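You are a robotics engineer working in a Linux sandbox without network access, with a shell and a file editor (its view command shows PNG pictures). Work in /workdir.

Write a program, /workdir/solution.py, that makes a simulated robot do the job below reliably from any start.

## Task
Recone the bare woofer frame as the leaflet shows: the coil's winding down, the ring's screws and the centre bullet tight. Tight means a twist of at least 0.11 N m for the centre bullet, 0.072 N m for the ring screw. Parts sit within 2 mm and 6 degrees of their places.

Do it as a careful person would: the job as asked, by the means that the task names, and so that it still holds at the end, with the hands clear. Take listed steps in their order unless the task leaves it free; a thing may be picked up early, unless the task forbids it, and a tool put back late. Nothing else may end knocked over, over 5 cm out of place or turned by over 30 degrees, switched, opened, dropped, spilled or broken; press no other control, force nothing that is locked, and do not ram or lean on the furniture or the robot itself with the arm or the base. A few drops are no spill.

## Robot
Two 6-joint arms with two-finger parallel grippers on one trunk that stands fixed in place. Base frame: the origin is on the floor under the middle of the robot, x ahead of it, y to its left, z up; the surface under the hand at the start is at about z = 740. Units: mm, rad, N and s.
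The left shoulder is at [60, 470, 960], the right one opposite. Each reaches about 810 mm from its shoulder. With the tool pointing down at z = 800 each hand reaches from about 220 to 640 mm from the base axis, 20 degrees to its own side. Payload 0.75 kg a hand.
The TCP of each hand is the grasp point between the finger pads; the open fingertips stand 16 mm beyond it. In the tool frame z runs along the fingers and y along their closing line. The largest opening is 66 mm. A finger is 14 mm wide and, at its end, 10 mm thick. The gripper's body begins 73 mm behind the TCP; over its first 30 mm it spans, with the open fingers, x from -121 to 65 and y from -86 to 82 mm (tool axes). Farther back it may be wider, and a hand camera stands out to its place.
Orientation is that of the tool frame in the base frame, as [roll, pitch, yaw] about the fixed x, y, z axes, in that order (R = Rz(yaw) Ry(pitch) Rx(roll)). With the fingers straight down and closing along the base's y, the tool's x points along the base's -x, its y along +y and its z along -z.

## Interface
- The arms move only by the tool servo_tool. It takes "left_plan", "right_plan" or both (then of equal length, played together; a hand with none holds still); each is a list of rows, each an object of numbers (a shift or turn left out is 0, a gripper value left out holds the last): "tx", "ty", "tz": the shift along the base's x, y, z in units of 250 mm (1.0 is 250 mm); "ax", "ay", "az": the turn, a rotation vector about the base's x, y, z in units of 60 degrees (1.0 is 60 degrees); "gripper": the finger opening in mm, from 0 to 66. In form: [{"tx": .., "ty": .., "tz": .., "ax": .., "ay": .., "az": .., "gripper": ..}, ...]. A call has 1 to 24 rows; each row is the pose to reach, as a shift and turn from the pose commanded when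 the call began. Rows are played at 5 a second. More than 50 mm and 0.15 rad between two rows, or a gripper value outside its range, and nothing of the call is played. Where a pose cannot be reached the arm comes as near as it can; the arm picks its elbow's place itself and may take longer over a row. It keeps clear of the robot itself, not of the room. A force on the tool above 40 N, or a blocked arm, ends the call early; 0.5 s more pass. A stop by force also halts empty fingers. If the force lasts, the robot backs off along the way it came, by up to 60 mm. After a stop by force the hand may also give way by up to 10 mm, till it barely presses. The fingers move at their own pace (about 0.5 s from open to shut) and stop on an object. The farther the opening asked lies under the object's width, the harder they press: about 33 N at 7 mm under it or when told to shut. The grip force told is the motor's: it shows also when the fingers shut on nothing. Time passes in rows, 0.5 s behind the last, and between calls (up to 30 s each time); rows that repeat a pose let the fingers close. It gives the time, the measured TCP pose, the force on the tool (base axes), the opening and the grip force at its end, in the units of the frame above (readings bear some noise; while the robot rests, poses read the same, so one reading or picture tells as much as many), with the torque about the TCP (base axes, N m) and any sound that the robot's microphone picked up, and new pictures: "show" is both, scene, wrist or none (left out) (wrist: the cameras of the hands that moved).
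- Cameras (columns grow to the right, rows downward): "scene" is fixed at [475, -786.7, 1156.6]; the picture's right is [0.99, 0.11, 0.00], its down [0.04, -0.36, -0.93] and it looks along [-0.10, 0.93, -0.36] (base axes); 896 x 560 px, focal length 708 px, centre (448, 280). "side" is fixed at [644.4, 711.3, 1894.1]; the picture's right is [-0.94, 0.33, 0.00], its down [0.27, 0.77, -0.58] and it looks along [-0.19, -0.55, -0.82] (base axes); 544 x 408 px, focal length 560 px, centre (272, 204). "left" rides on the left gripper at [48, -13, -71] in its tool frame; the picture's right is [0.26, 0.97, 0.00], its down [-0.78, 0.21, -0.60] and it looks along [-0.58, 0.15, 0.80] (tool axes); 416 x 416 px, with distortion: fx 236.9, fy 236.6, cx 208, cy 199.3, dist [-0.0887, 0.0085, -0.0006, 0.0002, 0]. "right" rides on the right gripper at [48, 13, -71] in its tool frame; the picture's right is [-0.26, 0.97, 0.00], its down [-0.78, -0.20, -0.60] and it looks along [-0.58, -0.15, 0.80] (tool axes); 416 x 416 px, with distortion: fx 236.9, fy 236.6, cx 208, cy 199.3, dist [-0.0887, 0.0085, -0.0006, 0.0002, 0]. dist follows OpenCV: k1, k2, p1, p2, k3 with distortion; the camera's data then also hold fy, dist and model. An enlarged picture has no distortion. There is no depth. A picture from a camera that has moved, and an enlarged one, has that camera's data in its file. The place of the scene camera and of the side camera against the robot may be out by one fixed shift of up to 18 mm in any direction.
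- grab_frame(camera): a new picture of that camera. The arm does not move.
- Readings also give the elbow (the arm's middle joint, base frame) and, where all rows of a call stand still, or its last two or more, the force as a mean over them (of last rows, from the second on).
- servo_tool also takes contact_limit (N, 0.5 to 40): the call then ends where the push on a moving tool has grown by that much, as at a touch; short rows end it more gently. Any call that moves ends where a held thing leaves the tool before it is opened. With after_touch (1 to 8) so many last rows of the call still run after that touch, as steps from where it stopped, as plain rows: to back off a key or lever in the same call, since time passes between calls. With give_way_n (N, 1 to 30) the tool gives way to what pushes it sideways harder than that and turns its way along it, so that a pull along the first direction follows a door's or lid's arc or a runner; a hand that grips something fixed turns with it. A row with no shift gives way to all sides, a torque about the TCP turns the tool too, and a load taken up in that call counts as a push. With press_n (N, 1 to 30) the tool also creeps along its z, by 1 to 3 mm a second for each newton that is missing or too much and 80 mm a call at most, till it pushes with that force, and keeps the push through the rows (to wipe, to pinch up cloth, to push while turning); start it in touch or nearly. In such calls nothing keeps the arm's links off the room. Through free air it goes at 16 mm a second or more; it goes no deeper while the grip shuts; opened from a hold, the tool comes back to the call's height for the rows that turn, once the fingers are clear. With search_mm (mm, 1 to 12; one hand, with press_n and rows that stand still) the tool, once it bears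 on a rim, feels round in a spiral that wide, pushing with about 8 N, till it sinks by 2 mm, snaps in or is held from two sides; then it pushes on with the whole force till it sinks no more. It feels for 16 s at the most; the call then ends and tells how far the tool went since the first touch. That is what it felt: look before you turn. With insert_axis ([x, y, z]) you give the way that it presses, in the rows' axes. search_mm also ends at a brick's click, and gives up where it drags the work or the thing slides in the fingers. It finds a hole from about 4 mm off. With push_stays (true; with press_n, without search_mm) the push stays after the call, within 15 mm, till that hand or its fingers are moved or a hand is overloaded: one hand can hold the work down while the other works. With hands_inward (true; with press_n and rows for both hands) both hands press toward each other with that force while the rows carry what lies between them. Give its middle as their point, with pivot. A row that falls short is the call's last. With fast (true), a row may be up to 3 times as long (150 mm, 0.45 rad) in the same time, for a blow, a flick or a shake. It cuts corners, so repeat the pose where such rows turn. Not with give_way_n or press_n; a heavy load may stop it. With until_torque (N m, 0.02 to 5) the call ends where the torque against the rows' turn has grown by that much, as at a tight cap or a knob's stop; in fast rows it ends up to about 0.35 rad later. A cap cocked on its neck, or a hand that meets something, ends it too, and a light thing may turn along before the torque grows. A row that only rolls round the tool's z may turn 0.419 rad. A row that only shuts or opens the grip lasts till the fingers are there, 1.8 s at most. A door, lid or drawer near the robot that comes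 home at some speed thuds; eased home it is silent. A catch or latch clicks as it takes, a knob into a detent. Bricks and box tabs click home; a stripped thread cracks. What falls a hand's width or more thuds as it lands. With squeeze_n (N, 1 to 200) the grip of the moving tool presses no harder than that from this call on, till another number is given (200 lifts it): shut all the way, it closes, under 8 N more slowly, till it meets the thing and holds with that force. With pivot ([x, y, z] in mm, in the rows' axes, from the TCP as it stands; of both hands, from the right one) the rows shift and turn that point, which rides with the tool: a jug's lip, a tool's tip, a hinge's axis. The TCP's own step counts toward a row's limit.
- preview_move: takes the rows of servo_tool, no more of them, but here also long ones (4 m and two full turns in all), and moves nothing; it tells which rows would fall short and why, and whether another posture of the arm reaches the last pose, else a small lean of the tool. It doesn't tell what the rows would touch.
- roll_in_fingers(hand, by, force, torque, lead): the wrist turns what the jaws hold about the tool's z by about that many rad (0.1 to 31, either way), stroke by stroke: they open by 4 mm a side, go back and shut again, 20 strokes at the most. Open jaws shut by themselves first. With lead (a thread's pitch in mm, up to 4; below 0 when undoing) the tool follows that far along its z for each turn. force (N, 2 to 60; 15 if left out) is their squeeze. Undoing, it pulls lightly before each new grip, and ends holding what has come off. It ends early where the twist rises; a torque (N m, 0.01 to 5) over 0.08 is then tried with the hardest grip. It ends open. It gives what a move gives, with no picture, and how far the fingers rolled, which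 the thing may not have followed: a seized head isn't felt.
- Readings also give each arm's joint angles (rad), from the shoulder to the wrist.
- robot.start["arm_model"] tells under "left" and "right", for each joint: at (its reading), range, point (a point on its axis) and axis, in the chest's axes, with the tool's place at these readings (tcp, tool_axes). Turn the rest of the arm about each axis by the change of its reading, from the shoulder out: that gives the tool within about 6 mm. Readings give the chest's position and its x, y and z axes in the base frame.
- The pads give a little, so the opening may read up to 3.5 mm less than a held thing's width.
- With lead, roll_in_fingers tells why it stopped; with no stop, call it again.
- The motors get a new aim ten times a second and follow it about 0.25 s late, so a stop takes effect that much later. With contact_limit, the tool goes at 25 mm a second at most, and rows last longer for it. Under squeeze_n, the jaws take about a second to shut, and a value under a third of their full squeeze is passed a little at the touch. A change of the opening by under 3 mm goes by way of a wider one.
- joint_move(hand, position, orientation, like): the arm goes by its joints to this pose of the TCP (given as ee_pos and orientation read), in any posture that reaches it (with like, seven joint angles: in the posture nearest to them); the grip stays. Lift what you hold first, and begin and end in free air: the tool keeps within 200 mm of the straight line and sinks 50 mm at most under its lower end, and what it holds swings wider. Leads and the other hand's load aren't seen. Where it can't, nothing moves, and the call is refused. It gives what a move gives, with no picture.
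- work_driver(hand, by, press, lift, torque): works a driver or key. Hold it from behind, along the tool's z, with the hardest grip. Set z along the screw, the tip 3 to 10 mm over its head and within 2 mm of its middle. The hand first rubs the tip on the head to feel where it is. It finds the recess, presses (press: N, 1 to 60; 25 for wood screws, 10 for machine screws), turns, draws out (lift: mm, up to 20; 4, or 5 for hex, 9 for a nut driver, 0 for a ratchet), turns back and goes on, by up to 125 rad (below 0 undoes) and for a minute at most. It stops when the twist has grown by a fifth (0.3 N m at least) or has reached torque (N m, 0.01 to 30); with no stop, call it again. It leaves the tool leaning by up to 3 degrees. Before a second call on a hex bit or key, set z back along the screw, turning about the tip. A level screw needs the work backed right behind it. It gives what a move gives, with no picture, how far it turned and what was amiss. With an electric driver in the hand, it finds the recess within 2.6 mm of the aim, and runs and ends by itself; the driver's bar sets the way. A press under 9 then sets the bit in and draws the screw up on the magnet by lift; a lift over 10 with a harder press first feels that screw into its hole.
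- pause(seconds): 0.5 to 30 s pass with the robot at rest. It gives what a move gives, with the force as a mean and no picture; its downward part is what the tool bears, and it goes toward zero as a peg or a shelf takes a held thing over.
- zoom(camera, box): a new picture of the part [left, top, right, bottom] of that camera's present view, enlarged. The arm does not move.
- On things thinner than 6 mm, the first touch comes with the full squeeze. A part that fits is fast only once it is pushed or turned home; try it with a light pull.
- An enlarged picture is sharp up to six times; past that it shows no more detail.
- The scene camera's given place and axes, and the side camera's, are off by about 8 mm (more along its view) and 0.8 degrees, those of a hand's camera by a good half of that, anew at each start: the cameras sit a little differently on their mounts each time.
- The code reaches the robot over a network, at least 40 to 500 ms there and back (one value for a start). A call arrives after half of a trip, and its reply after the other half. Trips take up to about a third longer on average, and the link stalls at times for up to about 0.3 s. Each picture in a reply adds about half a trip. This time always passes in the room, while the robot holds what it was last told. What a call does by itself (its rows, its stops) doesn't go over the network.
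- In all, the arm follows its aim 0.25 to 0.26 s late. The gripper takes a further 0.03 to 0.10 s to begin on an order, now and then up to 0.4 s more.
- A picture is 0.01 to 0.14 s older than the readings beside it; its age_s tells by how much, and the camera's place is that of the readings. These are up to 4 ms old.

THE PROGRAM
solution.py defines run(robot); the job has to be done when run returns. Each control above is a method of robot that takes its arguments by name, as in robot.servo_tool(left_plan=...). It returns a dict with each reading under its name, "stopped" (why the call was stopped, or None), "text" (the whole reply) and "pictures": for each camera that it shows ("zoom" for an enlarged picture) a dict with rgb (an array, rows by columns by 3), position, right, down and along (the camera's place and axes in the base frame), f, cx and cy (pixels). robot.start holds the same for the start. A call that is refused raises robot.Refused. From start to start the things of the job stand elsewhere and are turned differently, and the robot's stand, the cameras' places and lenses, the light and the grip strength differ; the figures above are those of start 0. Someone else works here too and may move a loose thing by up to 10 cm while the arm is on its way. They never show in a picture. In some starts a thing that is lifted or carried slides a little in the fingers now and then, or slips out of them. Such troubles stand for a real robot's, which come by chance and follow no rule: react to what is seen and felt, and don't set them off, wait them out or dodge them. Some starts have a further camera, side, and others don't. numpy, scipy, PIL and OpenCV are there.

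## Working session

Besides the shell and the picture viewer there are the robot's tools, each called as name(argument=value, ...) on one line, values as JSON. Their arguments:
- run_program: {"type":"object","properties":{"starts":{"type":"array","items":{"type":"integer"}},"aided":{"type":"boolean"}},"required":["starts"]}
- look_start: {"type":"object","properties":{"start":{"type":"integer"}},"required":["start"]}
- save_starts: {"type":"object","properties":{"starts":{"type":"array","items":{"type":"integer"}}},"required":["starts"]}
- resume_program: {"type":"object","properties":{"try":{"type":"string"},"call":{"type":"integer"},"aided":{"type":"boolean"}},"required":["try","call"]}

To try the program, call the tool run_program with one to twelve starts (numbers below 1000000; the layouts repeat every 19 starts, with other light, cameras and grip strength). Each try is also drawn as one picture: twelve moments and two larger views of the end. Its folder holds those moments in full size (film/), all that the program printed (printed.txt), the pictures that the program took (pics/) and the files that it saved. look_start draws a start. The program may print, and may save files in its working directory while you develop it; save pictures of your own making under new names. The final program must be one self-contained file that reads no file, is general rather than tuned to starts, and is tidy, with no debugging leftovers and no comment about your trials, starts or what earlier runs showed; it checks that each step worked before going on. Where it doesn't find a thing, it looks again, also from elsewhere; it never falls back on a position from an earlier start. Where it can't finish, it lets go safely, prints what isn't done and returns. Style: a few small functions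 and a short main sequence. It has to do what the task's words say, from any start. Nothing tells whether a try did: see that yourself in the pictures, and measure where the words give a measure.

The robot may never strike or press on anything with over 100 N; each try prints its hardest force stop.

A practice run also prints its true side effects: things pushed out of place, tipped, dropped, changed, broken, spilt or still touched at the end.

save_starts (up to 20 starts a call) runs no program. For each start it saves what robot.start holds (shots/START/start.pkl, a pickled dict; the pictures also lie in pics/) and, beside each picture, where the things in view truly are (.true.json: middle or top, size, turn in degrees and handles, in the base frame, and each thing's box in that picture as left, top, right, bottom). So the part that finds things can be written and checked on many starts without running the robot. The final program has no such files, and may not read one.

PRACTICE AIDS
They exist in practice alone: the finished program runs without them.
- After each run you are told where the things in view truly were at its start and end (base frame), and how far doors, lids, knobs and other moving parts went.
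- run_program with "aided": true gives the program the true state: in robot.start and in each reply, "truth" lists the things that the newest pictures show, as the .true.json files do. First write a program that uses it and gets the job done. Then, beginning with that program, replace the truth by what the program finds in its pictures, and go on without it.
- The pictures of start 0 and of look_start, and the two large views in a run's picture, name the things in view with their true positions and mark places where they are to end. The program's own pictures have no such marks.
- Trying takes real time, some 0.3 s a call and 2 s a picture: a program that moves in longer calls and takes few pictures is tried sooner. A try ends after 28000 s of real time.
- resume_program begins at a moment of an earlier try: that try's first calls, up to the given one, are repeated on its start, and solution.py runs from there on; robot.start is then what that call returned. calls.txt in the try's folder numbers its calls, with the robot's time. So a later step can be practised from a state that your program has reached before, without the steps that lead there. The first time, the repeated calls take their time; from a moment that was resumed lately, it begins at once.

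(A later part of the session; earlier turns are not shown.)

```bash
cd /workdir && cat src/c_parts.py src/d_vision.py src/e_calibrate.py
```

```text
# ---------------------------------------------------------------- the parts' looks

# Colours are mixes of log red, green, blue and saturation that rise where an outline is crossed outward.
BRIGHTER = np.array([1, 1, 1, 0]) / 3
GREENER = np.array([-1, 1, 0, 0.0])
BLUER = np.array([-0.5, -0.5, 1, 0])
RICHER = np.array([0, 0, 0, 3.0])
NEAR, FAR, ALL = 1, -1, 0


@dataclass(eq=False)
class Shape:
    """A turned part, with its origin under its middle."""
    name: str
    radius: float
    height: float
    circles: list  # edges: radius, z, side that shows, colour, and a middle if off the axis
    walls: list = ()  # silhouettes: (radius, z) at both ends, colour
    grip_height: float = 0  # where the fingers end on it
    width: float = 0  # how wide it is there
    entry: float = 0  # how high its bottom is over the frame's foot when it first meets the woofer
    seat: float = 0  # and when it is home
    spins: int = 24
    softness: float = 0.15

    def hull(self):
        rim = self.radius * level(np.linspace(0, 2 * np.pi, 16, endpoint=False))
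        return np.vstack([rim, rim + self.height * UP])

    def outline(self, eye):
        """Points on the edges seen from eye, the outward normals of the planes of sight there, and their colours."""
        points, normals, colours = [], [], []
        for radius, z, side, colour, *middle in self.circles:
            outward = level(np.linspace(0, 2 * np.pi, int(16 + 2 * radius), endpoint=False))
            spots = radius * outward + z * UP + sum(middle)
            across = np.cross(np.cross(UP, outward), eye - spots) * np.sign(eye[2] - z)
            seen = side * np.sum(outward * (eye - spots), axis=1) >= 0
            points += [spots[seen]]
            normals += [across[seen]]
            colours += [colour] * seen.sum()
        for (r0, z0), (r1, z1), colour in self.walls:
            slope = (r0 - r1) / (z1 - z0)
            cosine = (r0 - slope * (eye[2] - z0)) / norm(eye[:2])
            for angle in heading(eye) + np.arccos(cosine) * np.array([-1, 1]) if abs(cosine) < 1 else ():
                points += [np.linspace(r0 * level(angle) + z0 * UP, r1 * level(angle) + z1 * UP, 8)]
                normals += [np.tile(level(angle) + slope * UP, (8, 1))]
                colours += [colour] * 8
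        return np.vstack(points), np.vstack(normals), np.array(colours)


HOLE_CIRCLE = 68.0
INSERTS = HOLE_CIRCLE * level(np.pi / 2 * np.arange(4))
FRAME = Shape("frame", 75, 72,
              [(74.7, 65, FAR, BRIGHTER), (74.7, 54, NEAR, BRIGHTER)]
              + [(4.66, 65, ALL, -BRIGHTER, spot) for spot in INSERTS] + [(3.26, 65, ALL, BRIGHTER, spot) for spot in INSERTS])
COIL = Shape("coil", 14.5, 40, [(14.3, 40, FAR, BLUER), (12.4, 40, ALL, BRIGHTER), (14.3, 1, NEAR, GREENER)],
             [((14.3, 2), (14.3, 38), GREENER)], grip_height=27, width=28.6, entry=26, seat=12)
SPIDER = Shape("spider", 29, 8, [(28.6, 2, FAR, BLUER), (28.7, 0.3, NEAR, BLUER), (18.5, 8, ALL, -BRIGHTER), (15, 8, ALL, BRIGHTER)],
               grip_height=3.3, width=37, entry=52, seat=34)
CONE = Shape("cone", 61.5, 28, [(61.2, 22, FAR, BRIGHTER), (61.2, 19.5, NEAR, BRIGHTER), (21, 28, ALL, -BRIGHTER), (18.5, 28, ALL, BRIGHTER)],
             grip_height=17, width=42, entry=52, seat=42)
RING = Shape("ring", 75, 8,
             [(74.8, 7.6, FAR, GREENER), (74.8, 0, NEAR, GREENER), (58.6, 7.6, NEAR, -GREENER), (58.6, 0, FAR, -GREENER)]
             + [(3.3, 7.6, NEAR, BRIGHTER, spot) for spot in HOLE_CIRCLE * level(np.pi / 4 * np.arange(0.5, 8))],
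             grip_height=2.5, width=16.2, entry=72, seat=65, spins=8)
SCREW = Shape("screw", 4.4, 18, [(4.1, 17.3, FAR, RICHER), (2.2, 0.3, NEAR, RICHER)], [((2.3, 0.5), (2.3, 8), RICHER)],
              grip_height=13, width=8.6, entry=73, seat=59, softness=0.35)
BULLET = Shape("bullet", 11.5, 74, [(7, 70.5, FAR, RICHER)],
               [((11.5, 58), (9.5, 66), RICHER), ((9.5, 66), (7, 70.5), RICHER), ((11.5, 12), (11.5, 56), BRIGHTER)],
               grip_height=48, width=23, entry=52, seat=26, softness=0.6)


class Fingertips:
    """The ends of the two fingers, in the tool frame."""
    softness = 0.15

    def __init__(self, opening):
        self.opening = opening

    def outline(self, eye):
        points, normals = [], []
        corners = np.array([[-2.2, 0, 13], [-1.8, 0, 16], [8.4, 0, 16], [9.3, 0, 13.7]])
        for side in (-1, 1):
            for start, end in zip(corners, corners[1:]):
                spots = np.linspace(start, end, 14)[3:-3] + [0, side * self.opening / 2, 0]
                points += [spots]
                normals += [side * np.cross(eye - spots, end - start)]
        return np.vstack(points), np.vstack(normals), np.tile(BRIGHTER, (48, 1))


# ---------------------------------------------------------------- seeing

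FINGER = np.array([[-2.3, 0, 16.3], [8.8, 0, 16.3], [8.8, 2, 16.3], [-25, 5, -60], [-25, 60, -60], [20, 7.5, -42], [20, 30, -42]])


def finger_points(opening, side):
    return (FINGER + [0, opening / 2, 0]) * [1, side, 1]


def lens_pixel(arm, point, tool=None):
    """Where a point shows in the hand camera's own, distorted picture, and how far ahead of it the point lies."""
    seen = placed(inv((arm.tool() if tool is None else tool) @ arm.eye()), point)
    flat = seen[:2] / seen[2]
    square, (k1, k2) = flat @ flat, arm.lens["dist"][:2]
    return flat * (1 + k1 * square + k2 * square ** 2) * arm.lens["f"] + [arm.lens["cx"], arm.lens["cy"]], seen[2]


class View:
    """An enlarged picture from a hand camera, in log colours, with the fingers blanked out."""

    def __init__(self, arm, box, blank=True):
        picture = arm.robot.zoom(camera=arm.name, box=[float(edge) for edge in box])["pictures"]["zoom"]
        self.arm, self.f, self.middle = arm, picture["f"], np.array([picture["cx"], picture["cy"]]) - 0.5
        self.q = backward(shifted(camera_pose(picture) @ inv(arm.mount), -arm.shoulder))
        self.rgb = picture["rgb"]
        logs = np.log(cv2.GaussianBlur(picture["rgb"].astype(np.float32), (0, 0), 0.7) + 10) + arm.balance
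        self.colours = np.dstack([logs, logs.std(axis=2)]).astype(np.float32)
        for side in (-1, 1) if blank else ():
            corners = self.pixels(placed(self.tool(), finger_points(arm.opening, side)))
            cv2.fillConvexPoly(self.colours, cv2.convexHull(corners.round().astype(np.int32)), (np.nan,) * 4)

    def tool(self):
        return self.arm.tool(self.q)

    def camera(self, error=None):
        return self.arm.tool(self.q, error) @ self.arm.eye(error)

    def pixels(self, points, error=None):
        seen = placed(inv(self.camera(error)), points)
        return seen[..., :2] / np.maximum(seen[..., 2:], 1) * self.f + self.middle

    def sample(self, pixels):
        x, y = pixels.astype(np.float32).transpose(2, 0, 1)
        return cv2.remap(self.colours, x, y, cv2.INTER_LINEAR, borderValue=(np.nan,) * 4)


def look(arm, point, radius, blank=True):
    """A view of a ball of this radius round a point, from where the hand is."""
    size = len(arm.lens["rgb"])
    pixel, depth = lens_pixel(arm, point)
    half = np.clip(radius * arm.lens["f"] / depth, size / 12, size / 2)
    pixel = np.clip(pixel, half, size - half)
    return View(arm, np.r_[pixel - half, pixel + half], blank)


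class Edges:
    """The edges found in a view within reach (mm) of a shape's expected outline."""

    def __init__(self, view, shape, at, reach):
        camera = inv(at) @ view.camera()
        points, normals, colours = shape.outline(camera[:3, 3])
        normals = (normals @ camera[:3, :3])[:, :2]
        normals /= norm(normals, axis=1, keepdims=True)
        self.view, self.pixel = view, np.median(placed(inv(camera), points)[:, 2]) / view.f
        self.blur = max(1.0, shape.softness / self.pixel)
        count = int(max(reach / self.pixel / self.blur, 1.5) * 2) + 2
        steps = np.arange(-count, count + 1) * self.blur / 2
        expected = view.pixels(placed(at, points))
        shades = np.exp(view.sample(expected[:, None] + steps[:, None] * normals[:, None]))
        shades /= np.nansum(shades, axis=1, keepdims=True) / np.maximum(np.isfinite(shades).sum(axis=1, keepdims=True), 1)
        profiles = np.einsum("nsc,nc->ns", shades, colours)
        rises = profiles[:, 3:] + profiles[:, 2:-1] - profiles[:, 1:-2] - profiles[:, :-3]
        visible = np.isfinite(profiles[:, count - 3:count + 4]).all(axis=1)
        rises = np.nan_to_num(rises)
        best = 1 + rises[:, 1:-1].argmax(axis=1)
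        before, peak, after = (rises[np.arange(len(best)), best + i] for i in (-1, 0, 1))
        offsets = steps[best] + self.blur * (0.75 + (before - after) / np.minimum(before - 2 * peak + after, -1e-6) / 4)
        good = visible & (peak > 0.12) & (peak >= before) & (peak >= after)
        self.points, self.normals, self.visible = points[good], normals[good], visible.sum()
        self.found = (expected + offsets[:, None] * normals)[good]

    def misses(self, at, error=None):
        return np.sum((self.view.pixels(placed(at, self.points), error) - self.found) * self.normals, axis=1) / self.blur


def tamed(misses, scale):
    """Residuals in which strays count for little."""
    return np.sign(misses) * np.sqrt(np.log1p((misses / scale) ** 2))


def fit(shape, guess, views, spread, reaches=(4, 2, 1, 0.5)):
    """The shape's pose, free by spread (in its own axes), that suits the views best, and the share of its outline found."""
    spread, free = np.diag(spread) if np.ndim(spread) == 1 else spread, np.zeros(len(spread))

    def at(free):
        return guess @ nudged(np.eye(4), free @ spread)

    for reach in reaches:
        edges = [Edges(view, shape, at(free), reach) for view in views]
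        free = least_squares(lambda x: np.concatenate([x] + [tamed(e.misses(at(x)), max(0.5, reach / e.pixel / e.blur / 4)) for e in edges]),
                             free, max_nfev=12).x
    found = sum(np.sum(abs(e.misses(at(free))) < 1) for e in edges)
    return at(free), found / max(sum(e.visible for e in edges), 20 * len(views))


def from_above(view, middle, half, step):
    """The view's colours on a level square round middle, and the points of that square."""
    line = np.arange(-half, half + step / 2, step)
    points = np.stack(np.broadcast_arrays(line[:, None], line[None], 0.0), -1) + middle
    return view.sample(view.pixels(points)), points


def ring_mean(values, inner, outer, step, least=0.4):
    """The mean of values on a ring round each point, where enough of it is seen."""
    line = np.arange(-int(outer / step), int(outer / step) + 1) * step
    radii = np.hypot(line[:, None], line[None])
    kernel = ((radii >= inner) & (radii <= outer)).astype(np.float32)
    seen, total = (cv2.filter2D(layer.astype(np.float32), -1, kernel, borderType=cv2.BORDER_CONSTANT)
                   for layer in (np.isfinite(values), np.nan_to_num(values)))
    return np.where(seen > least * kernel.sum(), total / np.maximum(seen, 1), np.nan)


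def peak(score, points):
    index = np.unravel_index(np.argmax(np.nan_to_num(score, nan=-9)), score.shape)
    return points[index], np.nan_to_num(score[index], nan=-9)


# ---------------------------------------------------------------- calibration

def sight_frame(view, near, half):
    """The frame's pose in one view, found by its brass inserts within half of near, and the share of its outline seen."""
    colours, points = from_above(view, [near[0, 3], near[1, 3], RIM], half + 78, 1.0)
    brass, light = np.maximum(colours @ -BLUER, 0), colours @ BRIGHTER
    spots = np.clip(np.nan_to_num(ring_mean(brass, 0, 5, 1.0) - 2 * ring_mean(brass, 6, 8, 1.0)), 0, 0.1)
    spots, rim = cv2.blur(spots, (5, 5)), np.nan_to_num(ring_mean(light, 79, 86, 1.0) - ring_mean(light, 63, 73, 1.0))
    finds = []
    for yaw in heading(near[:3, 0]) + np.radians(np.arange(-45, 45, 2)):
        score = sum(np.roll(spots, -spot[:2].round().astype(int), axis=(0, 1)) for spot in INSERTS @ about_z(yaw).T)
        finds.append((*peak(score + 0.2 * rim, points), yaw))
    middle, _, yaw = max(finds, key=lambda find: find[1])
    return fit(FRAME, pose(middle - 65 * UP, about_z(yaw)), [view], [3, 3, 6, 0.02, 0.02, 0.03], reaches=(4, 3, 2, 1, 0.5))


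def aimed(arm, target, rotation, distance):
    """The tool pose of this rotation whose camera sees target at this distance, just past the fingertips."""
    eye = arm.eye()
    sight = eye[:3, 3] + distance * (eye[:3, 2] + 0.1 * eye[:3, 1])
    return pose(target - rotation @ sight, rotation)


def viewpoints(arm, target, count, lowest, distances):
    """Poses that look at target and differ as much as they can in the arm's joint angles."""
    chance, options = np.random.default_rng(0), []
    for _ in range(1500):
        yaw, lean = heading(target - arm.shoulder) + chance.uniform(-2.6, 2.6), chance.uniform(-0.55, 0.55, 2)
        tool = aimed(arm, target, turn([*lean, 0]) @ hand_down(yaw), chance.uniform(*distances))
        steep = (tool @ arm.eye())[2, 2] < -0.72
        if steep and tool[2, 3] > lowest and 230 < tool[0, 3] < 540 and arm.reaches(tool, 15):
            options.append(tool)
    angles, chosen = np.array([arm.joints(tool) for tool in options]) * [2, 2, 2, 1, 1.5, 1], [0]
    while len(chosen) < min(count, len(options)):
        chosen.append(np.argmax(norm(angles[:, None] - angles[chosen], axis=2).min(axis=1)))
    return [options[i] for i in sorted(chosen, key=lambda i: angles[i, 5])] if options else []


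def adjust(arm, sightings, frame, freedom, fingertips=()):
    """Sets the arm's errors so that all its sightings show one level frame; returns that frame's pose."""
    def unpack(free):
        return free[:-3] * ERROR_SPREAD, nudged(frame, freedom * np.r_[free[-3:-1] * 30, 0, 0, 0, free[-1] * 0.2])

    def misses(free, scale):
        error, at = unpack(free)
        return np.concatenate([free] + [tamed(edges.misses(at, error), scale) for edges in sightings]
                              + [tamed(edges.misses(arm.tool(edges.view.q, error), error), scale) for edges in fingertips])

    free = np.r_[arm.error / ERROR_SPREAD, 0, 0, 0]
    for scale in (20, 2, 0.7):
        free = least_squares(misses, free, args=(scale,), max_nfev=8).x
    arm.error, frame = unpack(free)
    return frame


def calibrate(arm, frame, freedom):
    """Looks at the frame from many sides and learns the arm's errors; returns the frame's pose."""
    sightings, fingertips = [], []
    for number, tool in enumerate(viewpoints(arm, frame[:3, 3] + 65 * UP, 12, 995, (200, 330))):
        arm.follow(arm.arc(tool))
        if number % 4 == 1:
            fingertips.append(look(arm, placed(arm.tool(), [3, 0, 14]), 50, blank=False))
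        view = look(arm, frame[:3, 3] + 60 * UP, 95 if sightings else 130)
        at, share = sight_frame(view, frame, 25 if sightings else 60)
        print(round(share,2),end=' ')
        if share > 0.6:
            if freedom and not sightings:
                frame = pose([*at[:2, 3], BENCH], about_z(heading(at[:3, 0])))
            sightings.append(Edges(view, FRAME, at, 0.5))
            frame = adjust(arm, sightings, frame, freedom)
    print(arm.error[11:14])
    for reach in (2, 0.7):
        tips = [Edges(view, Fingertips(arm.opening), view.tool(), reach) for view in fingertips]
        frame = adjust(arm, sightings, frame, freedom, tips)
        print([(len(e.points),round(float(np.median(abs(e.misses(e.view.tool())))),2)) for e in tips])
    return frame
```

```bash
cd /workdir && cat src/f_planning.py src/g_handling.py; for f in dev/h2.py dev/rec.py dev/aid.py dev/trace.py dev/lib.py dev/show.py dev/e11.py dev/e13.py dev/e14.py dev/load.py build.sh; do echo "#### $f"; cat $f; done
```

```text
# ---------------------------------------------------------------- keeping clear

def box_points(low, high, spacing=20):
    """Points on the faces of a box."""
    axes = [np.linspace(a, b, int((b - a) / spacing) + 2) for a, b in zip(low, high)]
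    points = np.stack(np.meshgrid(*axes), -1).reshape(-1, 3)
    return points[((points == low) | (points == high)).any(axis=1)]


HAND_BODY = np.vstack([box_points(*box) for box in (
    ((-47, -86, -108), (37, 86, -73)), ((35, -28, -95), (65, 28, -66)),
    ((-132, -30, -165), (-40, 30, -95)), ((-35, -30, -225), (30, 30, -108)))])
FINGER_BODY = np.vstack([np.linspace([x0, y0, 16], [x1, y1, -52], 9) for x0, x1 in ((-2, -30), (9, 40)) for y0, y1 in ((0, 0), (5, 28))])


def hand_points(arm, tool, opening):
    """Points on the fingers, the hand, what it holds and the forearm's underside."""
    q, finger = arm.joints(tool), FINGER_BODY + [0, opening / 2, 0]
    elbow = arm.shoulder + about_z(q[0]) @ (UPPER_ARM * about_y(q[1] + UPPER_ARM_BEND)[:, 2])
    forearm = np.linspace(placed(tool, [0, 0, -HAND]), elbow, 12)[:, None] + 25 * np.vstack([level(q[0] + np.array([-1.57, 1.57])), -UP])
    load = [placed(arm.load.at, arm.load.shape.hull())] if arm.load else []
    return np.vstack([placed(tool, np.vstack([finger, finger * [1, -1, 1], HAND_BODY, *load])), forearm.reshape(-1, 3)])


class Part:
    """A thing of the job, where it was last seen."""

    def __init__(self, shape, at):
        self.shape, self.at = shape, at

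    def middle(self):
        return placed(self.at, self.shape.height / 2 * UP)

    def post(self):
        """The upright cylinder (x, y, radius, top) that holds it."""
        hull = placed(self.at, self.shape.hull())
        return (*self.middle()[:2], norm((hull - self.middle())[:, :2], axis=1).max(), hull[:, 2].max())


class Room:
    """What stands on the bench: loose parts, fixtures as upright cylinders, and the leaflet's foot as x over y."""

    def __init__(self):
        self.parts, self.fixtures, self.leaflet = [], [(0, 0, 2000, TALLEST)], ([0], [900])

    def crowding(self, points, skip=(), margin=20.0):
        """0 where the points keep the margin from everything, 1 or more where they touch something."""
        x, y, z = points.T
        posts = np.array(self.fixtures + [part.post() for part in self.parts if part not in skip]).T[:, :, None]
        gaps = np.vstack([np.maximum(np.hypot(x - posts[0], y - posts[1]) - posts[2], z - posts[3]),
                          np.maximum(x - 225, z - 850),
                          np.maximum(0.87 * (np.interp(y, *self.leaflet) + 0.55 * (z - BENCH) - x), z - 1010)])
        return np.sum(np.maximum(1 - gaps.min(axis=1) / margin, 0) ** 3)


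def lifted(arm, tool, height):
    """The pose raised to this height, and drawn toward the shoulder as far as the reach needs."""
    tool = shifted(tool, max(0, height - tool[2, 3]) * UP)
    wrist = placed(tool, [0, 0, -HAND]) - arm.shoulder
    return shifted(tool, -level(heading(wrist)) * max(0, norm(wrist[:2]) - np.sqrt((REACH - 8) ** 2 - wrist[2] ** 2)))


def travel(arm, room, goal):
    """Goes up, across and down to a pose, no higher than is needed to keep clear."""
    routes, start = [], arm.tool()
    for height in (830, 870, 910, 960, 1010, 1060, 1110):
        first, second = lifted(arm, start, height), lifted(arm, goal, height)
        legs = [arm.line(first), arm.arc(second, first), arm.line(goal, start=second)]
        crowding = max(room.crowding(hand_points(arm, arm.tool(q), arm.opening), margin=35) for leg in legs for q in leg)
        routes.append((crowding + height / 5000, legs))
    for leg in min(routes, key=lambda route: route[0])[1]:
        if abs(leg[-1] - arm.q).max() > 0.02 and not arm.follow(leg):
            raise Trouble(f"the {arm.name} arm was stopped on its way: {arm.reply['stopped']}")


def standoff(tool):
    """Where the hand waits and looks before it goes in."""
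    return shifted(tool @ pose([0, 0, -50]), 15 * UP)


def strain(arm, room, tool, opening, skip):
    """How ill a working pose suits: 1 or more where it is out of reach or touches something."""
    if not (arm.reaches(tool) and arm.reaches(standoff(tool), -4)):
        return np.inf
    q, stretch = arm.joints(tool), norm(placed(tool, [0, 0, -HAND]) - arm.shoulder)
    passing = [tool, standoff(tool)] + [lifted(arm, standoff(tool), height) for height in (900, 960, 1020)]
    crowding = max(room.crowding(hand_points(arm, at, opening), skip) for at in passing)
    return crowding + 0.02 * abs(q[3]) + 0.015 * abs(q[5]) + 0.2 * max(0, (stretch - 560) / 37) ** 2


def easiest(arm, room, shape, at, grip, skip):
    """Of the part's like poses at this place, the one that suits a grip best, with its strain."""
    spins = [at @ pose(rotation=about_z(2 * np.pi * i / shape.spins)) for i in range(shape.spins)]
    return min(((strain(arm, room, spun @ grip, shape.width + 14, skip), spun) for spun in spins), key=lambda option: option[0])


def grips(shape):
    """Tool poses in the part's frame that hold it, each with its tilt."""
    for tilt in np.radians([0, 8, 16, 24, 32, 40, 50, -15, -30]):
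        for side in (-1, 1) if shape is RING else (0,):
            rotation = hand_down(0, tilt)
            spot = np.array([0, side * 66.7, shape.grip_height + 2.5 * abs(np.sin(tilt))])
            yield tilt, pose(spot - rotation @ TIP, rotation)


def plan(arms, room, part, goal, frame):
    """The arm, the grip and the part's like pose that best serve both to pick it up and to set it at goal."""
    options = []
    for arm in arms:
        for tilt, grip in grips(part.shape):
            picking, spun = easiest(arm, room, part.shape, part.at, grip, [part])
            if picking < 1.2:
                setting, _ = easiest(arm, room, part.shape, goal, grip, [part, frame])
                options.append((picking + setting + 0.4 * abs(tilt), arm, grip, spun))
    cost, *best = min(options, key=lambda option: option[0], default=(np.inf,))
    if cost > 2.5:
        raise Trouble(f"no arm can take the {part.shape.name} to its place")
    return best


# ---------------------------------------------------------------- handling

def eyed(arm, part, margin=6):
    return look(arm, part.middle(), np.hypot(part.shape.radius, part.shape.height / 2) + margin)


def rest(arm, room, frame):
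    """Takes an arm out of the way, to where its camera watches the frame."""
    target = frame.at[:3, 3] + 60 * UP
    sight = np.array([60, target[1] - arm.side * max(430, 400 + arm.side * target[1]), -330])
    slope = np.arctan2(norm(sight[:2]), -sight[2])
    arm.grip(66)
    travel(arm, room, aimed(arm, target, hand_down(heading(sight), slope - 0.68), norm(sight)))


def refit(part, views, spread, reaches=(4, 2, 1, 0.5)):
    """Moves a part to where the views show it, if they do."""
    at, share = fit(part.shape, part.at, views, spread, reaches)
    if share > 0.4:
        part.at = at
    return share > 0.4


def weigh_grip(arm):
    """Measures how the held part sits in the fingers."""
    held = Part(arm.load.shape, arm.tool() @ arm.load.at)
    ring = held.shape is RING
    spread = np.diag([2, 0.6, 1, 0.03 if ring else 0.01, 0.06, 0.03 * ring]) @ np.kron(np.eye(2), arm.load.at[:3, :3])
    seen = refit(held, [eyed(arm, held)], spread)
    arm.load.at = inv(arm.tool()) @ held.at
    return seen


def pick(arm, room, part, grip):
    shape = part.shape
    spread = np.array([3, 3, 0.5, 0.03 * (shape is CONE), 0.03 * (shape is CONE), 0.03 * (shape is RING)])
    arm.grip(shape.width + 14)
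    travel(arm, room, standoff(part.at @ grip))
    views = [eyed(arm, part)]
    if not refit(part, views, spread):
        raise Trouble(f"the {shape.name} is not where it was")
    arm.move(part.at @ shifted(grip, 16 * UP), pace=15)
    refit(part, views + [eyed(arm, part)], spread / 2)
    arm.glide(part.at @ grip, 1.2)
    arm.grip(0, squeeze_n=20)
    arm.grip(0)
    if abs(arm.opening - shape.width + 1) > 3:
        raise Trouble(f"the fingers missed the {shape.name}")
    room.parts.remove(part)
    arm.load = Part(shape, inv(arm.tool()) @ part.at)
    arm.move(shifted(arm.tool(), 30 * part.at[:3, 2]), pace=10)
    weigh_grip(arm)


def lower(arm, goal, depth):
    """Lowers the hand along the line over goal till something bears it, or it is depth below; returns its height over goal."""
    heights = [gap(goal, arm.tool())[2]]
    while heights[-1] > -depth and len(heights) < 25:
        arm.correct(goal, 2.5, gain=0.3)
        heights.append(gap(goal, arm.tool())[2])
        if len(heights) > 2 and heights[-3] - heights[-1] < 1.5 and arm.reply[arm.name + "_wrist_force"][2] > 8:
            break
    return heights[-1]


def let_go(arm):
    arm.relax()
    arm.grip(arm.load.shape.width + 12)
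    arm.load = None
    arm.move(shifted(arm.tool(), 45 * UP), pace=12)
#### dev/h2.py
def insert(arm,other,room,frame,place):
    shape=arm.load.shape
    _,spun=easiest(arm,room,shape,frame.at@place,inv(arm.load.at),[frame]); place=inv(frame.at)@spun
    tool=lambda h:shifted(frame.at@place,h*UP)@inv(arm.load.at)
    rise=shape.entry-shape.seat
    travel(arm,room,tool(rise+50))
    refit(frame,[eyed(other,frame)],[3,3,0,0,0,.03])
    arm.move(tool(rise+16),pace=15); weigh_grip(arm)
    arm.glide(tool(rise+2),.4)
    say('lowered',lower(arm,tool(0),2))
    snap(other,(frame.at@place)[:3,3],40 if shape.radius<20 else 90,'in '+shape.name)
#### dev/rec.py
import numpy as np, pickle, time
from scipy.spatial.transform import Rotation as Rot
np.set_printoptions(precision=2,suppress=True,linewidth=200)
class Rec:
    def __init__(s,robot):
        s.r=robot; s.log=[('start',{},s.strip(robot.start))]; s.start=robot.start; s.Refused=robot.Refused; s.last=dict(robot.start)
    def strip(s,r):
        d=dict(r)
        if 'pictures' in d: d['pictures']={c:{k:v for k,v in p.items() if k!='rgb'} for c,p in d['pictures'].items()}
        return d
    def __getattr__(s,n):
        def f(**k):
            r=getattr(s.r,n)(**k); s.log.append((n,k,s.strip(r))); s.last.update(r); return r
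        return f
    def save(s): pickle.dump(s.log,open('log.pkl','wb'))
def tr(R,name): return [t for t in R.start['truth'] if name in t['name']]
def parkpose(a): return pose([300,a.side*500,1040],hand_down(0))
def aided_setup(R,which=('left','right')):
    arms=[Arm(R,'left'),Arm(R,'right')]
    for a in arms: a.follow(a.arc(parkpose(a)))
    t=tr(R,'woofer')[0]; F=pose(t['centre'][:2]+[740],about_z(np.radians(t['yaw']+45)))
    for a in arms:
        if a.name in which:
            calibrate(a,F,0); a.follow(a.arc(parkpose(a))); print(a.name,np.degrees(a.error[:6]),a.error[6:9],a.error[11:14])
    pickle.dump(([a.error for a in arms],F),open('cal.pkl','wb'))
    return arms,F
OUT=[];TAGS=[]
def say(*a): OUT.append(' '.join(str(x) for x in a))
def force(a): return np.array(a.reply[a.name+'_wrist_force'])
def snap(a,p,r,tag,**k):
    v=look(a,p,r,**k); TAGS.append((tag,len(a.robot.log)-1,None)); return v
def mark(at): TAGS[-1]=TAGS[-1][:2]+(at,)
def resumed(robot,run):
    now=dict(robot.start); first=pickle.load(open(f'/workdir/runs/{run}/log.pkl','rb'))[0][2]
    R=Rec(robot); R.start=dict(first); R.start['pictures']={c:dict(p,rgb=np.zeros((416,416,3),np.uint8)) for c,p in first['pictures'].items()}
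    R.log=[('start',{},first),('now',{},R.strip({k:v for k,v in now.items() if k!='pictures'}))]
    arms=[Arm(R,'left'),Arm(R,'right')]; err,F=pickle.load(open(f'/workdir/runs/{run}/cal.pkl','rb'))
    for a,e in zip(arms,err): a.error=e
    r=R.pause(seconds=.5)
    for a in arms: a.note(r)
    pickle.dump((err,F),open('cal.pkl','wb'))
    return R,arms,F
def finish(R):
    R.save(); pickle.dump(TAGS,open('tags.pkl','wb')); open('out.txt','w').write('\n'.join(OUT)+'\n')
#### dev/aid.py
NAMES={'bare woofer frame':FRAME,'voice coil':COIL,'spider ring':SPIDER,'paper cone':CONE,'clamp ring':RING,'ring screw':SCREW,'centre bullet':BULLET}
def true_room(room,T):
    room.parts=[];room.fixtures=[];frame=None
    for t in T:
        c=np.array(t['centre'],float)
        if t['name'] in NAMES:
            sh=NAMES[t['name']]; p=Part(sh,pose(c-[0,0,sh.height/2],about_z(np.radians(t['yaw']+(45 if sh is FRAME else 22.5))))); room.parts.append(p); p.tilt=t.get('tilt',0)
            if sh is FRAME: frame=p
        if t['name']=='electric cross screwdriver':
            x,y=c[:2]; room.fixtures=[(x,y,32,967),(x,y-86,20,938)]+[(x,y+d,36,796) for d in (25,-10,-45,-80,-115)]
        if t['name']=='leaflet':
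            d=level(np.radians(t['yaw'])); n=level(np.radians(t['yaw']-90)); e=[c+n*t['size'][1]/2+s*210*d for s in(1,-1)]
            room.leaflet=([e[0][1]-41,e[0][1]-40,e[1][1]+40,e[1][1]+41],[900,e[0][0],e[1][0],900])
    return frame
#### dev/trace.py
_fit=fit
def fit(shape,guess,views,spread,reaches=(4,2,1,.5)):
    at,q=_fit(shape,guess,views,spread,reaches); g=gap(guess,at)
    import sys as _s; who=_s._getframe(2).f_code.co_name
    if who not in('calibrate',):
        say('  fit',who,shape.name,[v.call for v in views],g[:3],np.degrees(g[3:]),round(q,2),'at',at[:3,3])
        for v in views: TAGS.append((f'{who} {shape.name} {q:.2f}',v.call,at))
    return at,q
_vi=View.__init__
def _init(s,arm,*a,**k): _vi(s,arm,*a,**k); s.call=len(arm.robot.log)-1
View.__init__=_init
_c=Arm.correct
def _correct(a,goal,sink,*p,**k):
    r=_c(a,goal,sink,*p,**k); g=gap(goal,a.tool()); say('      c',len(a.robot.log)-1,g[:3],round(np.degrees(norm(g[3:])),1),force(a),r['stopped'] or ''); return r
Arm.correct=_correct
_n=Arm.note
def _note(a,r):
    _n(a,r); x=[l for l in r.get('text','').split('\n') if not l.startswith(('left_','right_','clock','chest','left joints','right joints','stops so'))]
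    if x and hasattr(a,'mount'): say('    !!',len(a.robot.log)-1,x)
    return r
Arm.note=_note
_g=Arm.grip
def _grip(a,o,**k): r=_g(a,o,**k); say('    grip',len(a.robot.log)-1,o,a.opening,r[a.name+'_finger_force']); return r
Arm.grip=_grip
def truth_now(R):
    T={}
    for t in R.grab_frame(camera='scene').get('truth',[]): T.setdefault(t['name'],[]).append((t['centre'],t.get('yaw'),t.get('tilt'),t.get('foot_top_z')))
    return T
#### dev/lib.py
# offline use of the library
import sys,pickle,glob,json; sys.path.insert(0,'/workdir/dev'); sys.path.insert(0,'/workdir')
for f in sorted(glob.glob('/workdir/src/[a-y]_*.py')): exec(compile(open(f).read(),f,'exec'))
from load import load
from mont import mont
np.set_printoptions(precision=2,suppress=True,linewidth=200)
class Fake:
    def __init__(s,log):
        s.start=dict(log[0][2]); s.start['pictures']={c:dict(p,rgb=np.zeros((416,416,3),np.uint8)) for c,p in s.start['pictures'].items()}
    def zoom(s,**k): return {'pictures':{'zoom':s.next}}
def replay(run):
    log,P=load(run); R=Fake(log); arms={n:Arm(R,n) for n in('left','right')}; V=[]
    for p in P:
        if p['cam'] in arms and 'dist' not in p:
            R.next=p; a=arms[p['cam']]; a.note(p['read']); v=View(a,[0]*4); v.call=p['call']; v.opening=a.opening; v.file=p['file']; V.append(v)
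    return log,arms,V
def truth(log,name): return [t for t in log[0][2]['truth'] if name in t['name']]
def draw(v,shape=None,at=None,k=2,edges=True):
    im=cv2.resize(v.rgb,None,fx=k,fy=k,interpolation=cv2.INTER_CUBIC); m=cv2.resize(np.isnan(v.colours[...,0]).astype(np.uint8),None,fx=k,fy=k)
    cv2.drawContours(im,cv2.findContours(m,0,1)[0],-1,(255,0,255),1)
    if shape is not None:
        P,_,_=shape.outline((inv(at)@v.camera())[:3,3])
        for u in v.pixels(placed(at,P)): cv2.circle(im,tuple(np.round((u+.5)*k-.5).astype(int).tolist()),1,(0,255,255),-1)
        if edges:
            for u in Edges(v,shape,at,.5).found: cv2.circle(im,tuple(np.round((u+.5)*k-.5).astype(int).tolist()),1,(255,0,0),-1)
    return im
def session(run):
    log,arms,V=replay(run); err,F=pickle.load(open(run+'/cal.pkl','rb'))
    arms['left'].error,arms['right'].error=err
    log,P=load(run); R=arms['left'].robot; V={}
    for p in P:
        if p['cam'] in arms and 'dist' not in p:
            R.next=p; a=arms[p['cam']]; a.note(p['read']); v=View(a,[0]*4); v.call=p['call']; v.opening=a.opening; v.file=p['file']; V[v.call]=v
    try: tags=pickle.load(open(run+'/tags.pkl','rb'))
    except Exception: tags=[]
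    return log,arms,F,V,tags
#### dev/show.py
# show.py run [substring ...] : montage of tagged views with outlines
exec(open('/workdir/dev/lib.py').read())
log,arms,F,V,tags=session(sys.argv[1]); SH={s.name:s for s in(FRAME,COIL,SPIDER,CONE,RING,SCREW,BULLET)}
ims=[]
for t,c,at in tags:
    if len(sys.argv)>2 and not any(k in t for k in sys.argv[2:]): continue
    im=draw(V[c],SH[t.split()[1]] if at is not None else None,at,1); cv2.putText(im,f'{t} {c}',(3,14),0,.5,(255,255,0)); ims.append(im)
mont(ims[:20],'v/a.png',5 if len(ims)>12 else 4,380 if len(ims)>12 else 416)
#### dev/e11.py
def run(robot):
    R,arms,F=resumed(robot,'015_start1'); L,Rr=arms
    try:
        room=Room(); frame=true_room(room,R.start['truth']); room.parts=[p for p in room.parts if p.shape not in(COIL,SPIDER,CONE,RING)]
        Rr.move(shifted(Rr.tool(),45*UP),pace=12); rest(Rr,room,frame)
        frame.at=F=shifted(F,[.5,.8,0])
        ring=Part(RING,F@pose([0,0,65],about_z(np.pi/8))); refit(ring,[eyed(L,ring)],[2,2,0,0,0,.02])
        part=min([p for p in room.parts if p.shape is SCREW],key=lambda p:norm(p.at[:2,3]-[494,101]))
        k=int(np.argmin(norm(placed(F,INSERTS)-L.shoulder,axis=1))); place=pose(INSERTS[k]+[0,0,59])
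        grip=pose([0,0,14]-hand_down(0)@np.array([1.,0,16]),hand_down(0))
        _,part.at=easiest(L,room,SCREW,part.at,grip,[part])
        pick(L,room,part,grip); say('held',inv(L.load.at)[:3,3])
        arm=L; shape=SCREW
        _,spun=easiest(arm,room,shape,frame.at@place,inv(arm.load.at),[frame]); place=inv(frame.at)@spun
        tool=lambda h:shifted(frame.at@place,h*UP)@inv(arm.load.at)
        travel(arm,room,tool(14+50))
        refit(ring,[eyed(L,ring)],[2,2,0,0,0,.02]); frame.at=ring.at@inv(pose([0,0,65],about_z(np.pi/8)))
        arm.move(tool(14+16),pace=15); weigh_grip(arm)
        arm.glide(tool(14+2),.4); snap(L,placed(frame.at@place,[0,0,20]),20,'over screw')
        say('lowered',lower(arm,tool(0),0))
        snap(L,placed(frame.at@place,[0,0,15]),20,'in screw'); snap(Rr,placed(frame.at@place,[0,0,15]),20,'in screw')
        arm.relax(); say(truth_now(R)['ring screw'])
    finally: finish(R)
#### dev/e13.py
def twist(a): return float(np.array(a.reply[a.name+'_moment'])@forward(a.q)[:3,2])
def stroke(a,angle,opening,still=0,**k):
    n=int(abs(angle)/.4)+1; st=np.r_[0,0,0,a.aim*angle]
    return a.play([np.zeros(6)]*4+[st*(i+1)/n for i in range(n)]+[st]*still,gripper=opening,**k)
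def run(robot):
    R,arms,F=resumed(robot,'018_start1'); L,Rr=arms; a=L
    try:
        def state():
            T=truth_now(R); return str([(s[0],s[1]) for s in T['ring screw'] if s[0][2]>790]+[T['bare woofer frame'][0][:2]])
        a.grip(18); a.move(shifted(a.tool(),50*UP),pace=12)
        hole=np.array([317.2,131.5,813]); S=2.4
        T=pose(hole+16*UP,hand_down(heading(hole-a.shoulder)+S/2)); a.follow(a.arc(shifted(T,50*UP))); a.take_aim(); say('q5',a.q[5],a.tool()[:3,3]-T[:3,3])
        a.move(shifted(T,18*UP),pace=15)
        a.glide(shifted(T,1.5*UP),.6)
        for i in range(20):
            sq=15 if i<16 else 25 if i<18 else 200
            q0=a.q[5]; r=stroke(a,S,0,5,squeeze_n=sq); e=a.tool()[:3,3]-T[:3,3]; s=f'{i} end {e} dq5 {a.q[5]-q0:.4f} tw {twist(a):.3f} F {force(a)} open {a.opening} {r["left_finger_force"]}'
            if i==0: say(r['text'])
            a.note(R.pause(seconds=1.)); s+=f' p {twist(a):.3f}'
            stroke(a,-S,17,2); e=a.tool()[:3,3]-T[:3,3]; say(s,'| back',e,round(twist(a),3),state())
        snap(L,hole,20,'roll screw'); snap(Rr,hole,20,'roll screw')
    finally: finish(R)
#### dev/e14.py
def twist(a): return float(np.array(a.reply[a.name+'_moment'])@forward(a.q)[:3,2])
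def roll(a,angle,pace=.4,**k):
    n=int(abs(angle)/pace)+1; st=np.r_[0,0,0,a.aim*angle]
    return a.play([st*(i+1)/n for i in range(n)],**k)
def run(robot):
    R,arms,F=resumed(robot,'021_start1'); L,Rr=arms; a=L
    try:
        def state():
            T=truth_now(R); return str([(s[0],s[1]) for s in T['ring screw'] if s[0][2]>790]+[T['bare woofer frame'][0][:2]])
        hole=np.array([319,130.5,813]); T0=pose(hole+16*UP,hand_down(heading(hole-a.shoulder)+.3))
        for sq,x,z in ((0,0,8),(200,0,1.5),(200,0,0),(200,3.3,0),(200,6,0),(200,-2,0),(10,3.3,0),(200,3.3,1.5)):
            T=T0@pose([-x,0,0]); a.grip(18); a.move(shifted(T,16*UP),pace=15); a.take_aim(); a.glide(shifted(T,z*UP),.7,9)
            if sq: a.grip(0,squeeze_n=sq); a.grip(0)
            D=[];M=[]; piv=[float(v) for v in forward(a.q)[:3,0]*x]
            roll(a,.4,.2,pivot=piv)
            for i in range(3):
                for s in(-1,1):
                    piv=[float(v) for v in forward(a.q)[:3,0]*x]
                    if s<0 and sq: a.grip(14)
                    q0=a.q[5]; r=roll(a,s*.4,.2,pivot=piv); D.append(round((s*.4-a.q[5]+q0)*1000,1)); M.append(round(twist(a),2))
                    if s<0 and sq: a.grip(0); a.grip(0)
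            say('RES',sq,x,z,D,M,r['left_finger_force'],a.opening,a.tool()[:3,3]-T0[:3,3],state())
    finally: finish(R)
#### dev/load.py
import pickle,glob,json,numpy as np,cv2
from PIL import Image
def load(run):
    log=pickle.load(open(f'{run}/log.pkl','rb'))
    fs=sorted([f for f in glob.glob(f'{run}/pics/*.png') if not f.split('/')[-1].startswith('000_')],key=lambda f:int(f.split('/')[-1].split('_')[0]))
    n=sum(len(r.get("pictures") or {}) for _,_,r in log[1:]); fs=fs[len(fs)-n:]
    out=[];last=dict(log[0][2]);i=0
    for k,(n,a,r) in enumerate(log[1:]):
        last.update({x:y for x,y in r.items() if x!='pictures'})
        for c,p in (r.get('pictures') or {}).items():
            p=dict(p); p['file']=fs[i]; i+=1; p['rgb']=np.array(Image.open(p['file']).convert('RGB')); p['cam']=a.get('camera',c); p['read']=dict(last); p['call']=k+1
            out.append(p)
    return log,out
#### build.sh
#!/bin/bash
# build.sh [dev file]: library pieces + recorder + experiment
cd /workdir; if [ -n "$1" ]; then cat src/[a-y]_*.py dev/rec.py "$@" > solution.py; else cat src/*.py > solution.py; fi; python3 -m py_compile solution.py
```

View /workdir/start0/pics/000_scene.png

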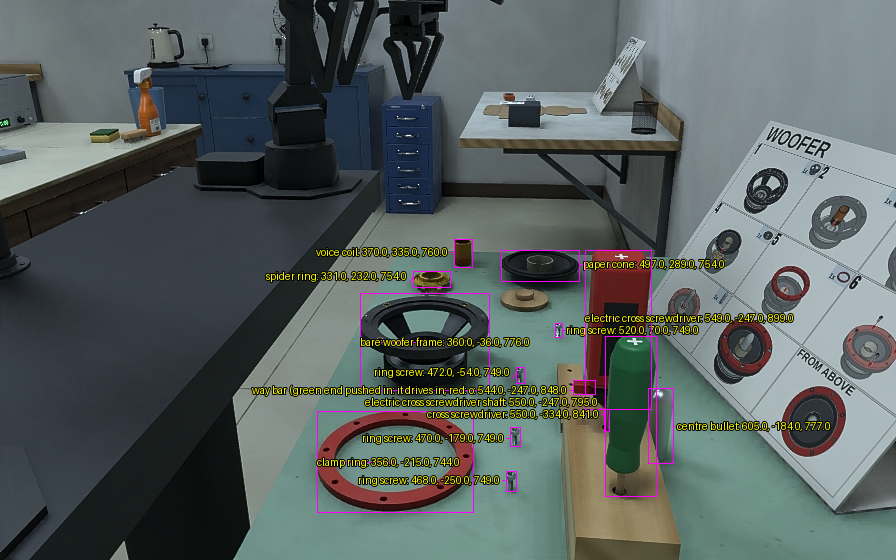

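```bash
cd /workdir && cat runs/023_start1/out.txt | grep -v '^    ' | cut -c1-260; echo; grep -v '^    ' runs/022_start1/out.txt | cut -c1-220 | head -50; echo; grep -v '^    ' runs/021_start1/out.txt | cut -c1-260 | tail -24
```

```text
RES 0 0 8 [np.float64(-16.5), np.float64(15.1), np.float64(-17.2), np.float64(17.8), np.float64(-14.5), np.float64(16.2)] [0.07, -0.08, 0.08, -0.03, 0.07, -0.03] 0.0 17.8 [-0.89  0.48  5.69] [([318.0, 130.0, 808.0], 64.0), ([359.0, 76.0, 776.0], -98.0)]
RES 200 0 1.5 [np.float64(-9.5), np.float64(13.2), np.float64(-11.0), np.float64(6.8), np.float64(-11.3), np.float64(11.0)] [0.05, -0.05, -0.01, -0.07, 0.02, -0.06] 25.9 7.4 [ 0.6  -0.85  1.16] [([319.0, 131.0, 808.0], 63.0), ([359.0, 76.0, 776.0], -98.0)]
RES 200 0 0 [np.float64(-21.2), np.float64(28.4), np.float64(-22.9), np.float64(32.0), np.float64(-20.8), np.float64(14.7)] [0.02, -0.23, 0.2, -0.3, -0.02, -0.14] 26.6 8.0 [0.3  0.14 0.34] [([319.0, 131.0, 808.0], 63.0), ([360.0, 76.0, 776.0], -98.0)]
RES 200 3.3 0 [np.float64(-25.1), np.float64(34.2), np.float64(-20.9), np.float64(25.7), np.float64(-27.9), np.float64(28.2)] [0.03, -0.23, -0.0, -0.19, 0.05, -0.17] 25.7 7.9 [ 1.47 -3.77  0.34] [([318.0, 130.0, 808.0], 63.0), ([360.0, 75.0, 776.0], -98.0)]
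RES 200 6 0 [np.float64(-21.7), np.float64(19.9), np.float64(-21.4), np.float64(18.3), np.float64(-27.0), np.float64(23.2)] [0.01, -0.15, 0.15, -0.09, 0.03, -0.11] 20.6 0.0 [ 8.44 -5.94  0.42] [([318.0, 132.0, 808.0], 64.0), ([357.0, 77.0, 776.0], -100.0)]
RES 200 -2 0 [np.float64(-18.7), np.float64(-2.4), np.float64(8.5), np.float64(0.1), np.float64(2.1), np.float64(0.1)] [-0.03, -0.08, 0.09, 0.01, 0.06, -0.05] 26.1 7.5 [ 2.15 -1.09  1.38] [([319.0, 133.0, 808.0], 63.0), ([357.0, 77.0, 776.0], -100.0)]
RES 10 3.3 0 [np.float64(-18.2), np.float64(20.4), np.float64(-27.5), np.float64(23.8), np.float64(-24.2), np.float64(25.5)] [0.18, -0.13, 0.17, -0.15, 0.04, -0.17] 14.6 8.4 [ 3.08 -2.58  0.27] [([319.0, 132.0, 808.0], 63.0), ([357.0, 77.0, 776.0], -100.0)]
RES 200 3.3 1.5 [np.float64(-11.9), np.float64(28.9), np.float64(-16.0), np.float64(31.4), np.float64(-19.4), np.float64(22.4)] [-0.02, -0.17, -0.03, -0.31, -0.03, -0.17] 26.1 8.2 [ 1.97 -3.57  0.35] [([318.0, 131.0, 808.0], 63.0), ([357.0, 75.0, 776.0], -100.

RES 0 0.04 1.193 None 0.028 0.1 [ 0.98 -1.22 12.23]
RES 0 0.07 1.189 None 0.002 0.0 [ 0.08 -0.91 11.24]
RES 0 0.1 1.19 None 0.024 0.0 [ 0.08 -0.82 10.44]
RES 0 0.13 1.19 None 0.055 0.1 [-0.52 -0.71  9.95]
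RES 0 0.16 1.174 None 0.015 0.0 [-0.01  0.08  9.65]
RES 0 0.2 1.18 None 0.026 0.1 [-0.02 -0.02  9.25]
RES 0 0.25 1.186 None 0.036 0.1 [-0.11  0.18  9.06]
RES [([318.0, 130.0, 808.0], 64.0), ([359.0, 76.0, 776.0], -98.0)]
RES 15 0.04 1.191 None 0.0 17.5 [ 0.1  -0.55  1.55]
RES [([318.0, 131.0, 808.0], 64.0), ([359.0, 76.0, 776.0], -98.0)]
RES 200 0.04 0.706 stopped in row 6 (left hand): the torque grew by the amount asked; the commanded pose is now the measured one 0.127 25.4 [0.13 0.46 1.36]
RES 200 0.07 1.194 None -0.04 26.6 [0.31 0.15 1.56]
RES [([319.0, 131.0, 808.0], 63.0), ([359.0, 77.0, 776.0], -98.0)]

left joints allow a turn about the tool's z of: [1.745, -4.189]
chest position: [-0.1, -0.1, 959.9]
chest axes: [[1.0, 0.0, 0.0], [0.0, 1.0, 0.0], [0.0, 0.0, 1.0]]
stops so far: 1, the hardest at 40 N
0 end [0.62 1.06 0.55] dq5 2.4005 tw -0.020 F [-1.3  2.   4.1] open 8.1 17.0 p -0.010 | back [0.02 0.07 0.35] 0.06 [([317.0, 133.0, 812.0], 41.0), ([358.0, 79.0, 776.0], -98.0)]
1 end [0.83 0.36 0.54] dq5 2.3888 tw -0.009 F [ 2.8 -2.6  7.4] open 7.9 17.7 p -0.009 | back [ 0.41 -0.74  0.44] 0.13 [([317.0, 132.0, 811.0], -95.0), ([359.0, 78.0, 776.0], -98.0)]
2 end [0.82 0.16 0.24] dq5 2.3921 tw 0.051 F [ 2.9 -4.3  4.3] open 7.8 18.2 p 0.011 | back [ 0.12 -0.13  0.65] 0.11 [([318.0, 132.0, 811.0], 134.0), ([359.0, 78.0, 776.0], -98.0)]
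3 end [1.32 0.26 0.54] dq5 2.3880 tw 0.072 F [ 2.4 -3.6  7.1] open 8.1 18.1 p 0.051 | back [0.32 0.36 0.24] 0.02 [([318.0, 132.0, 811.0], -3.0), ([359.0, 78.0, 776.0], -98.0)]
4 end [1.02 0.16 0.34] dq5 2.4015 tw 0.020 F [-1.2  2.   3.5] open 7.9 18.8 p 0.020 | back [-1.2  -1.62  0.74] -0.01 [([318.0, 132.0, 810.0], -137.0), ([359.0, 78.0, 776.0], -98.0)]
5 end [1.22 0.36 0.54] dq5 2.3911 tw 0.051 F [ 3.  -3.5  7. ] open 7.9 17.2 p 0.031 | back [-0.09 -0.63  0.64] -0.009 [([318.0, 132.0, 810.0], 85.0), ([359.0, 78.0, 776.0], -98.0)]
6 end [1.52 0.45 0.34] dq5 2.3912 tw 0.030 F [ 2.1 -3.1  4.6] open 8.2 16.1 p 0.030 | back [ 0.61 -0.14  0.64] 0.0 [([318.0, 132.0, 810.0], -48.0), ([359.0, 78.0, 776.0], -98.0)]
7 end [ 1.22 -0.15  0.24] dq5 2.3929 tw -0.020 F [ 1.1 -3.   7.7] open 8.1 15.3 p -0.009 | back [ 0.32 -0.33  0.55] 0.08 [([318.0, 132.0, 810.0], 176.0), ([359.0, 78.0, 776.0], -98.0)]
8 end [1.22 0.16 0.45] dq5 2.3889 tw -0.051 F [-5.2  8.4  0.2] open 8.1 17.7 p -0.011 | back [ 0.91 -0.94  0.44] 0.07 [([318.0, 132.0, 809.0], 41.0), ([359.0, 78.0, 776.0], -98.0)]
9 end [ 1.11 -0.64  0.45] dq5 2.3994 tw 0.010 F [ 2.2 -2.1  5.7] open 8.2 18.3 p 0.040 | back [-0.6  -1.83  0.45] 0.071 [([318.0, 131.0, 809.0], -96.0), ([359.0, 77.0, 776.0], -98.0)]
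10 end [ 1.32 -0.24  0.44] dq5 2.3844 tw -0.031 F [-4.3  6.5  2.9] open 8.1 15.0 p -0.041 | back [ 0.39 -1.94  0.44] -0.06 [([318.0, 131.0, 809.0], 134.0), ([359.0, 77.0, 776.0], -98.0)]
11 end [ 1.22 -0.24  0.44] dq5 2.3918 tw 0.001 F [ 1.9 -3.7  7.6] open 8.2 19.4 p 0.031 | back [-0.4  -1.63  0.44] 0.02 [([318.0, 131.0, 808.0], -3.0), ([359.0, 77.0, 776.0], -98.0)]
12 end [ 1.42 -0.15  0.44] dq5 2.3929 tw 0.071 F [ 3.  -3.3  6. ] open 7.9 17.7 p 0.031 | back [1.02 0.06 0.44] 0.02 [([318.0, 131.0, 808.0], -138.0), ([359.0, 77.0, 776.0], -98.0)]
13 end [ 0.91 -0.44  0.44] dq5 2.3971 tw -0.000 F [-2.2  2.9  2.4] open 8.1 17.6 p 0.020 | back [-0.39 -1.33  0.55] 0.06 [([318.0, 131.0, 808.0], 93.0), ([359.0, 77.0, 776.0], -98.0)]
14 end [ 1.12 -0.44  0.34] dq5 2.3810 tw -0.081 F [-4.1  6.8  5.4] open 8.1 16.6 p -0.091 | back [-0.3  -1.83  0.25] -0.02 [([318.0, 131.0, 808.0], 88.0), ([359.0, 77.0, 776.0], -98.0)]
15 end [ 1.31 -0.54  0.44] dq5 2.3867 tw 0.010 F [-2.2  2.7  1.3] open 7.9 17.1 p -0.000 | back [-0.29 -1.93  0.35] 0.209 [([318.0, 131.0, 808.0], 84.0), ([359.0, 77.0, 776.0], -98.0)]
16 end [2.32 0.45 0.44] dq5 2.3850 tw -0.068 F [ 4.6 -2.1 12.3] open 7.6 26.2 p -0.048 | back [-0.59 -1.22  0.45] 0.11 [([318.0, 131.0, 808.0], 78.0), ([359.0, 77.0, 776.0], -98.0)]
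17 end [2.02 0.05 0.74] dq5 2.3899 tw 0.009 F [-5.1  6.8  2.5] open 7.9 25.8 p -0.051 | back [-1.8  -2.92  0.35] 0.128 [([318.0, 131.0, 808.0], 74.0), ([359.0, 77.0, 776.0], -98.0)]
18 end [3.03 0.74 0.53] dq5 2.3830 tw 0.023 F [ 4.8 -2.7  7.2] open 7.8 26.3 p 0.023 | back [ 0.41 -1.04  0.24] 0.08 [([320.0, 130.0, 808.0], 72.0), ([361.0, 75.0, 776.0], -98.0)]
19 end [3.63 0.73 0.33] dq5 2.3840 tw -0.069 F [1.6 1.  3.1] open 8.0 26.0 p 0.020 | back [-0.1  -2.13  0.34] -0.0 [([319.0, 131.0, 808.0], 70.0), ([360.0, 77.0, 776.0], -98.0)]
```

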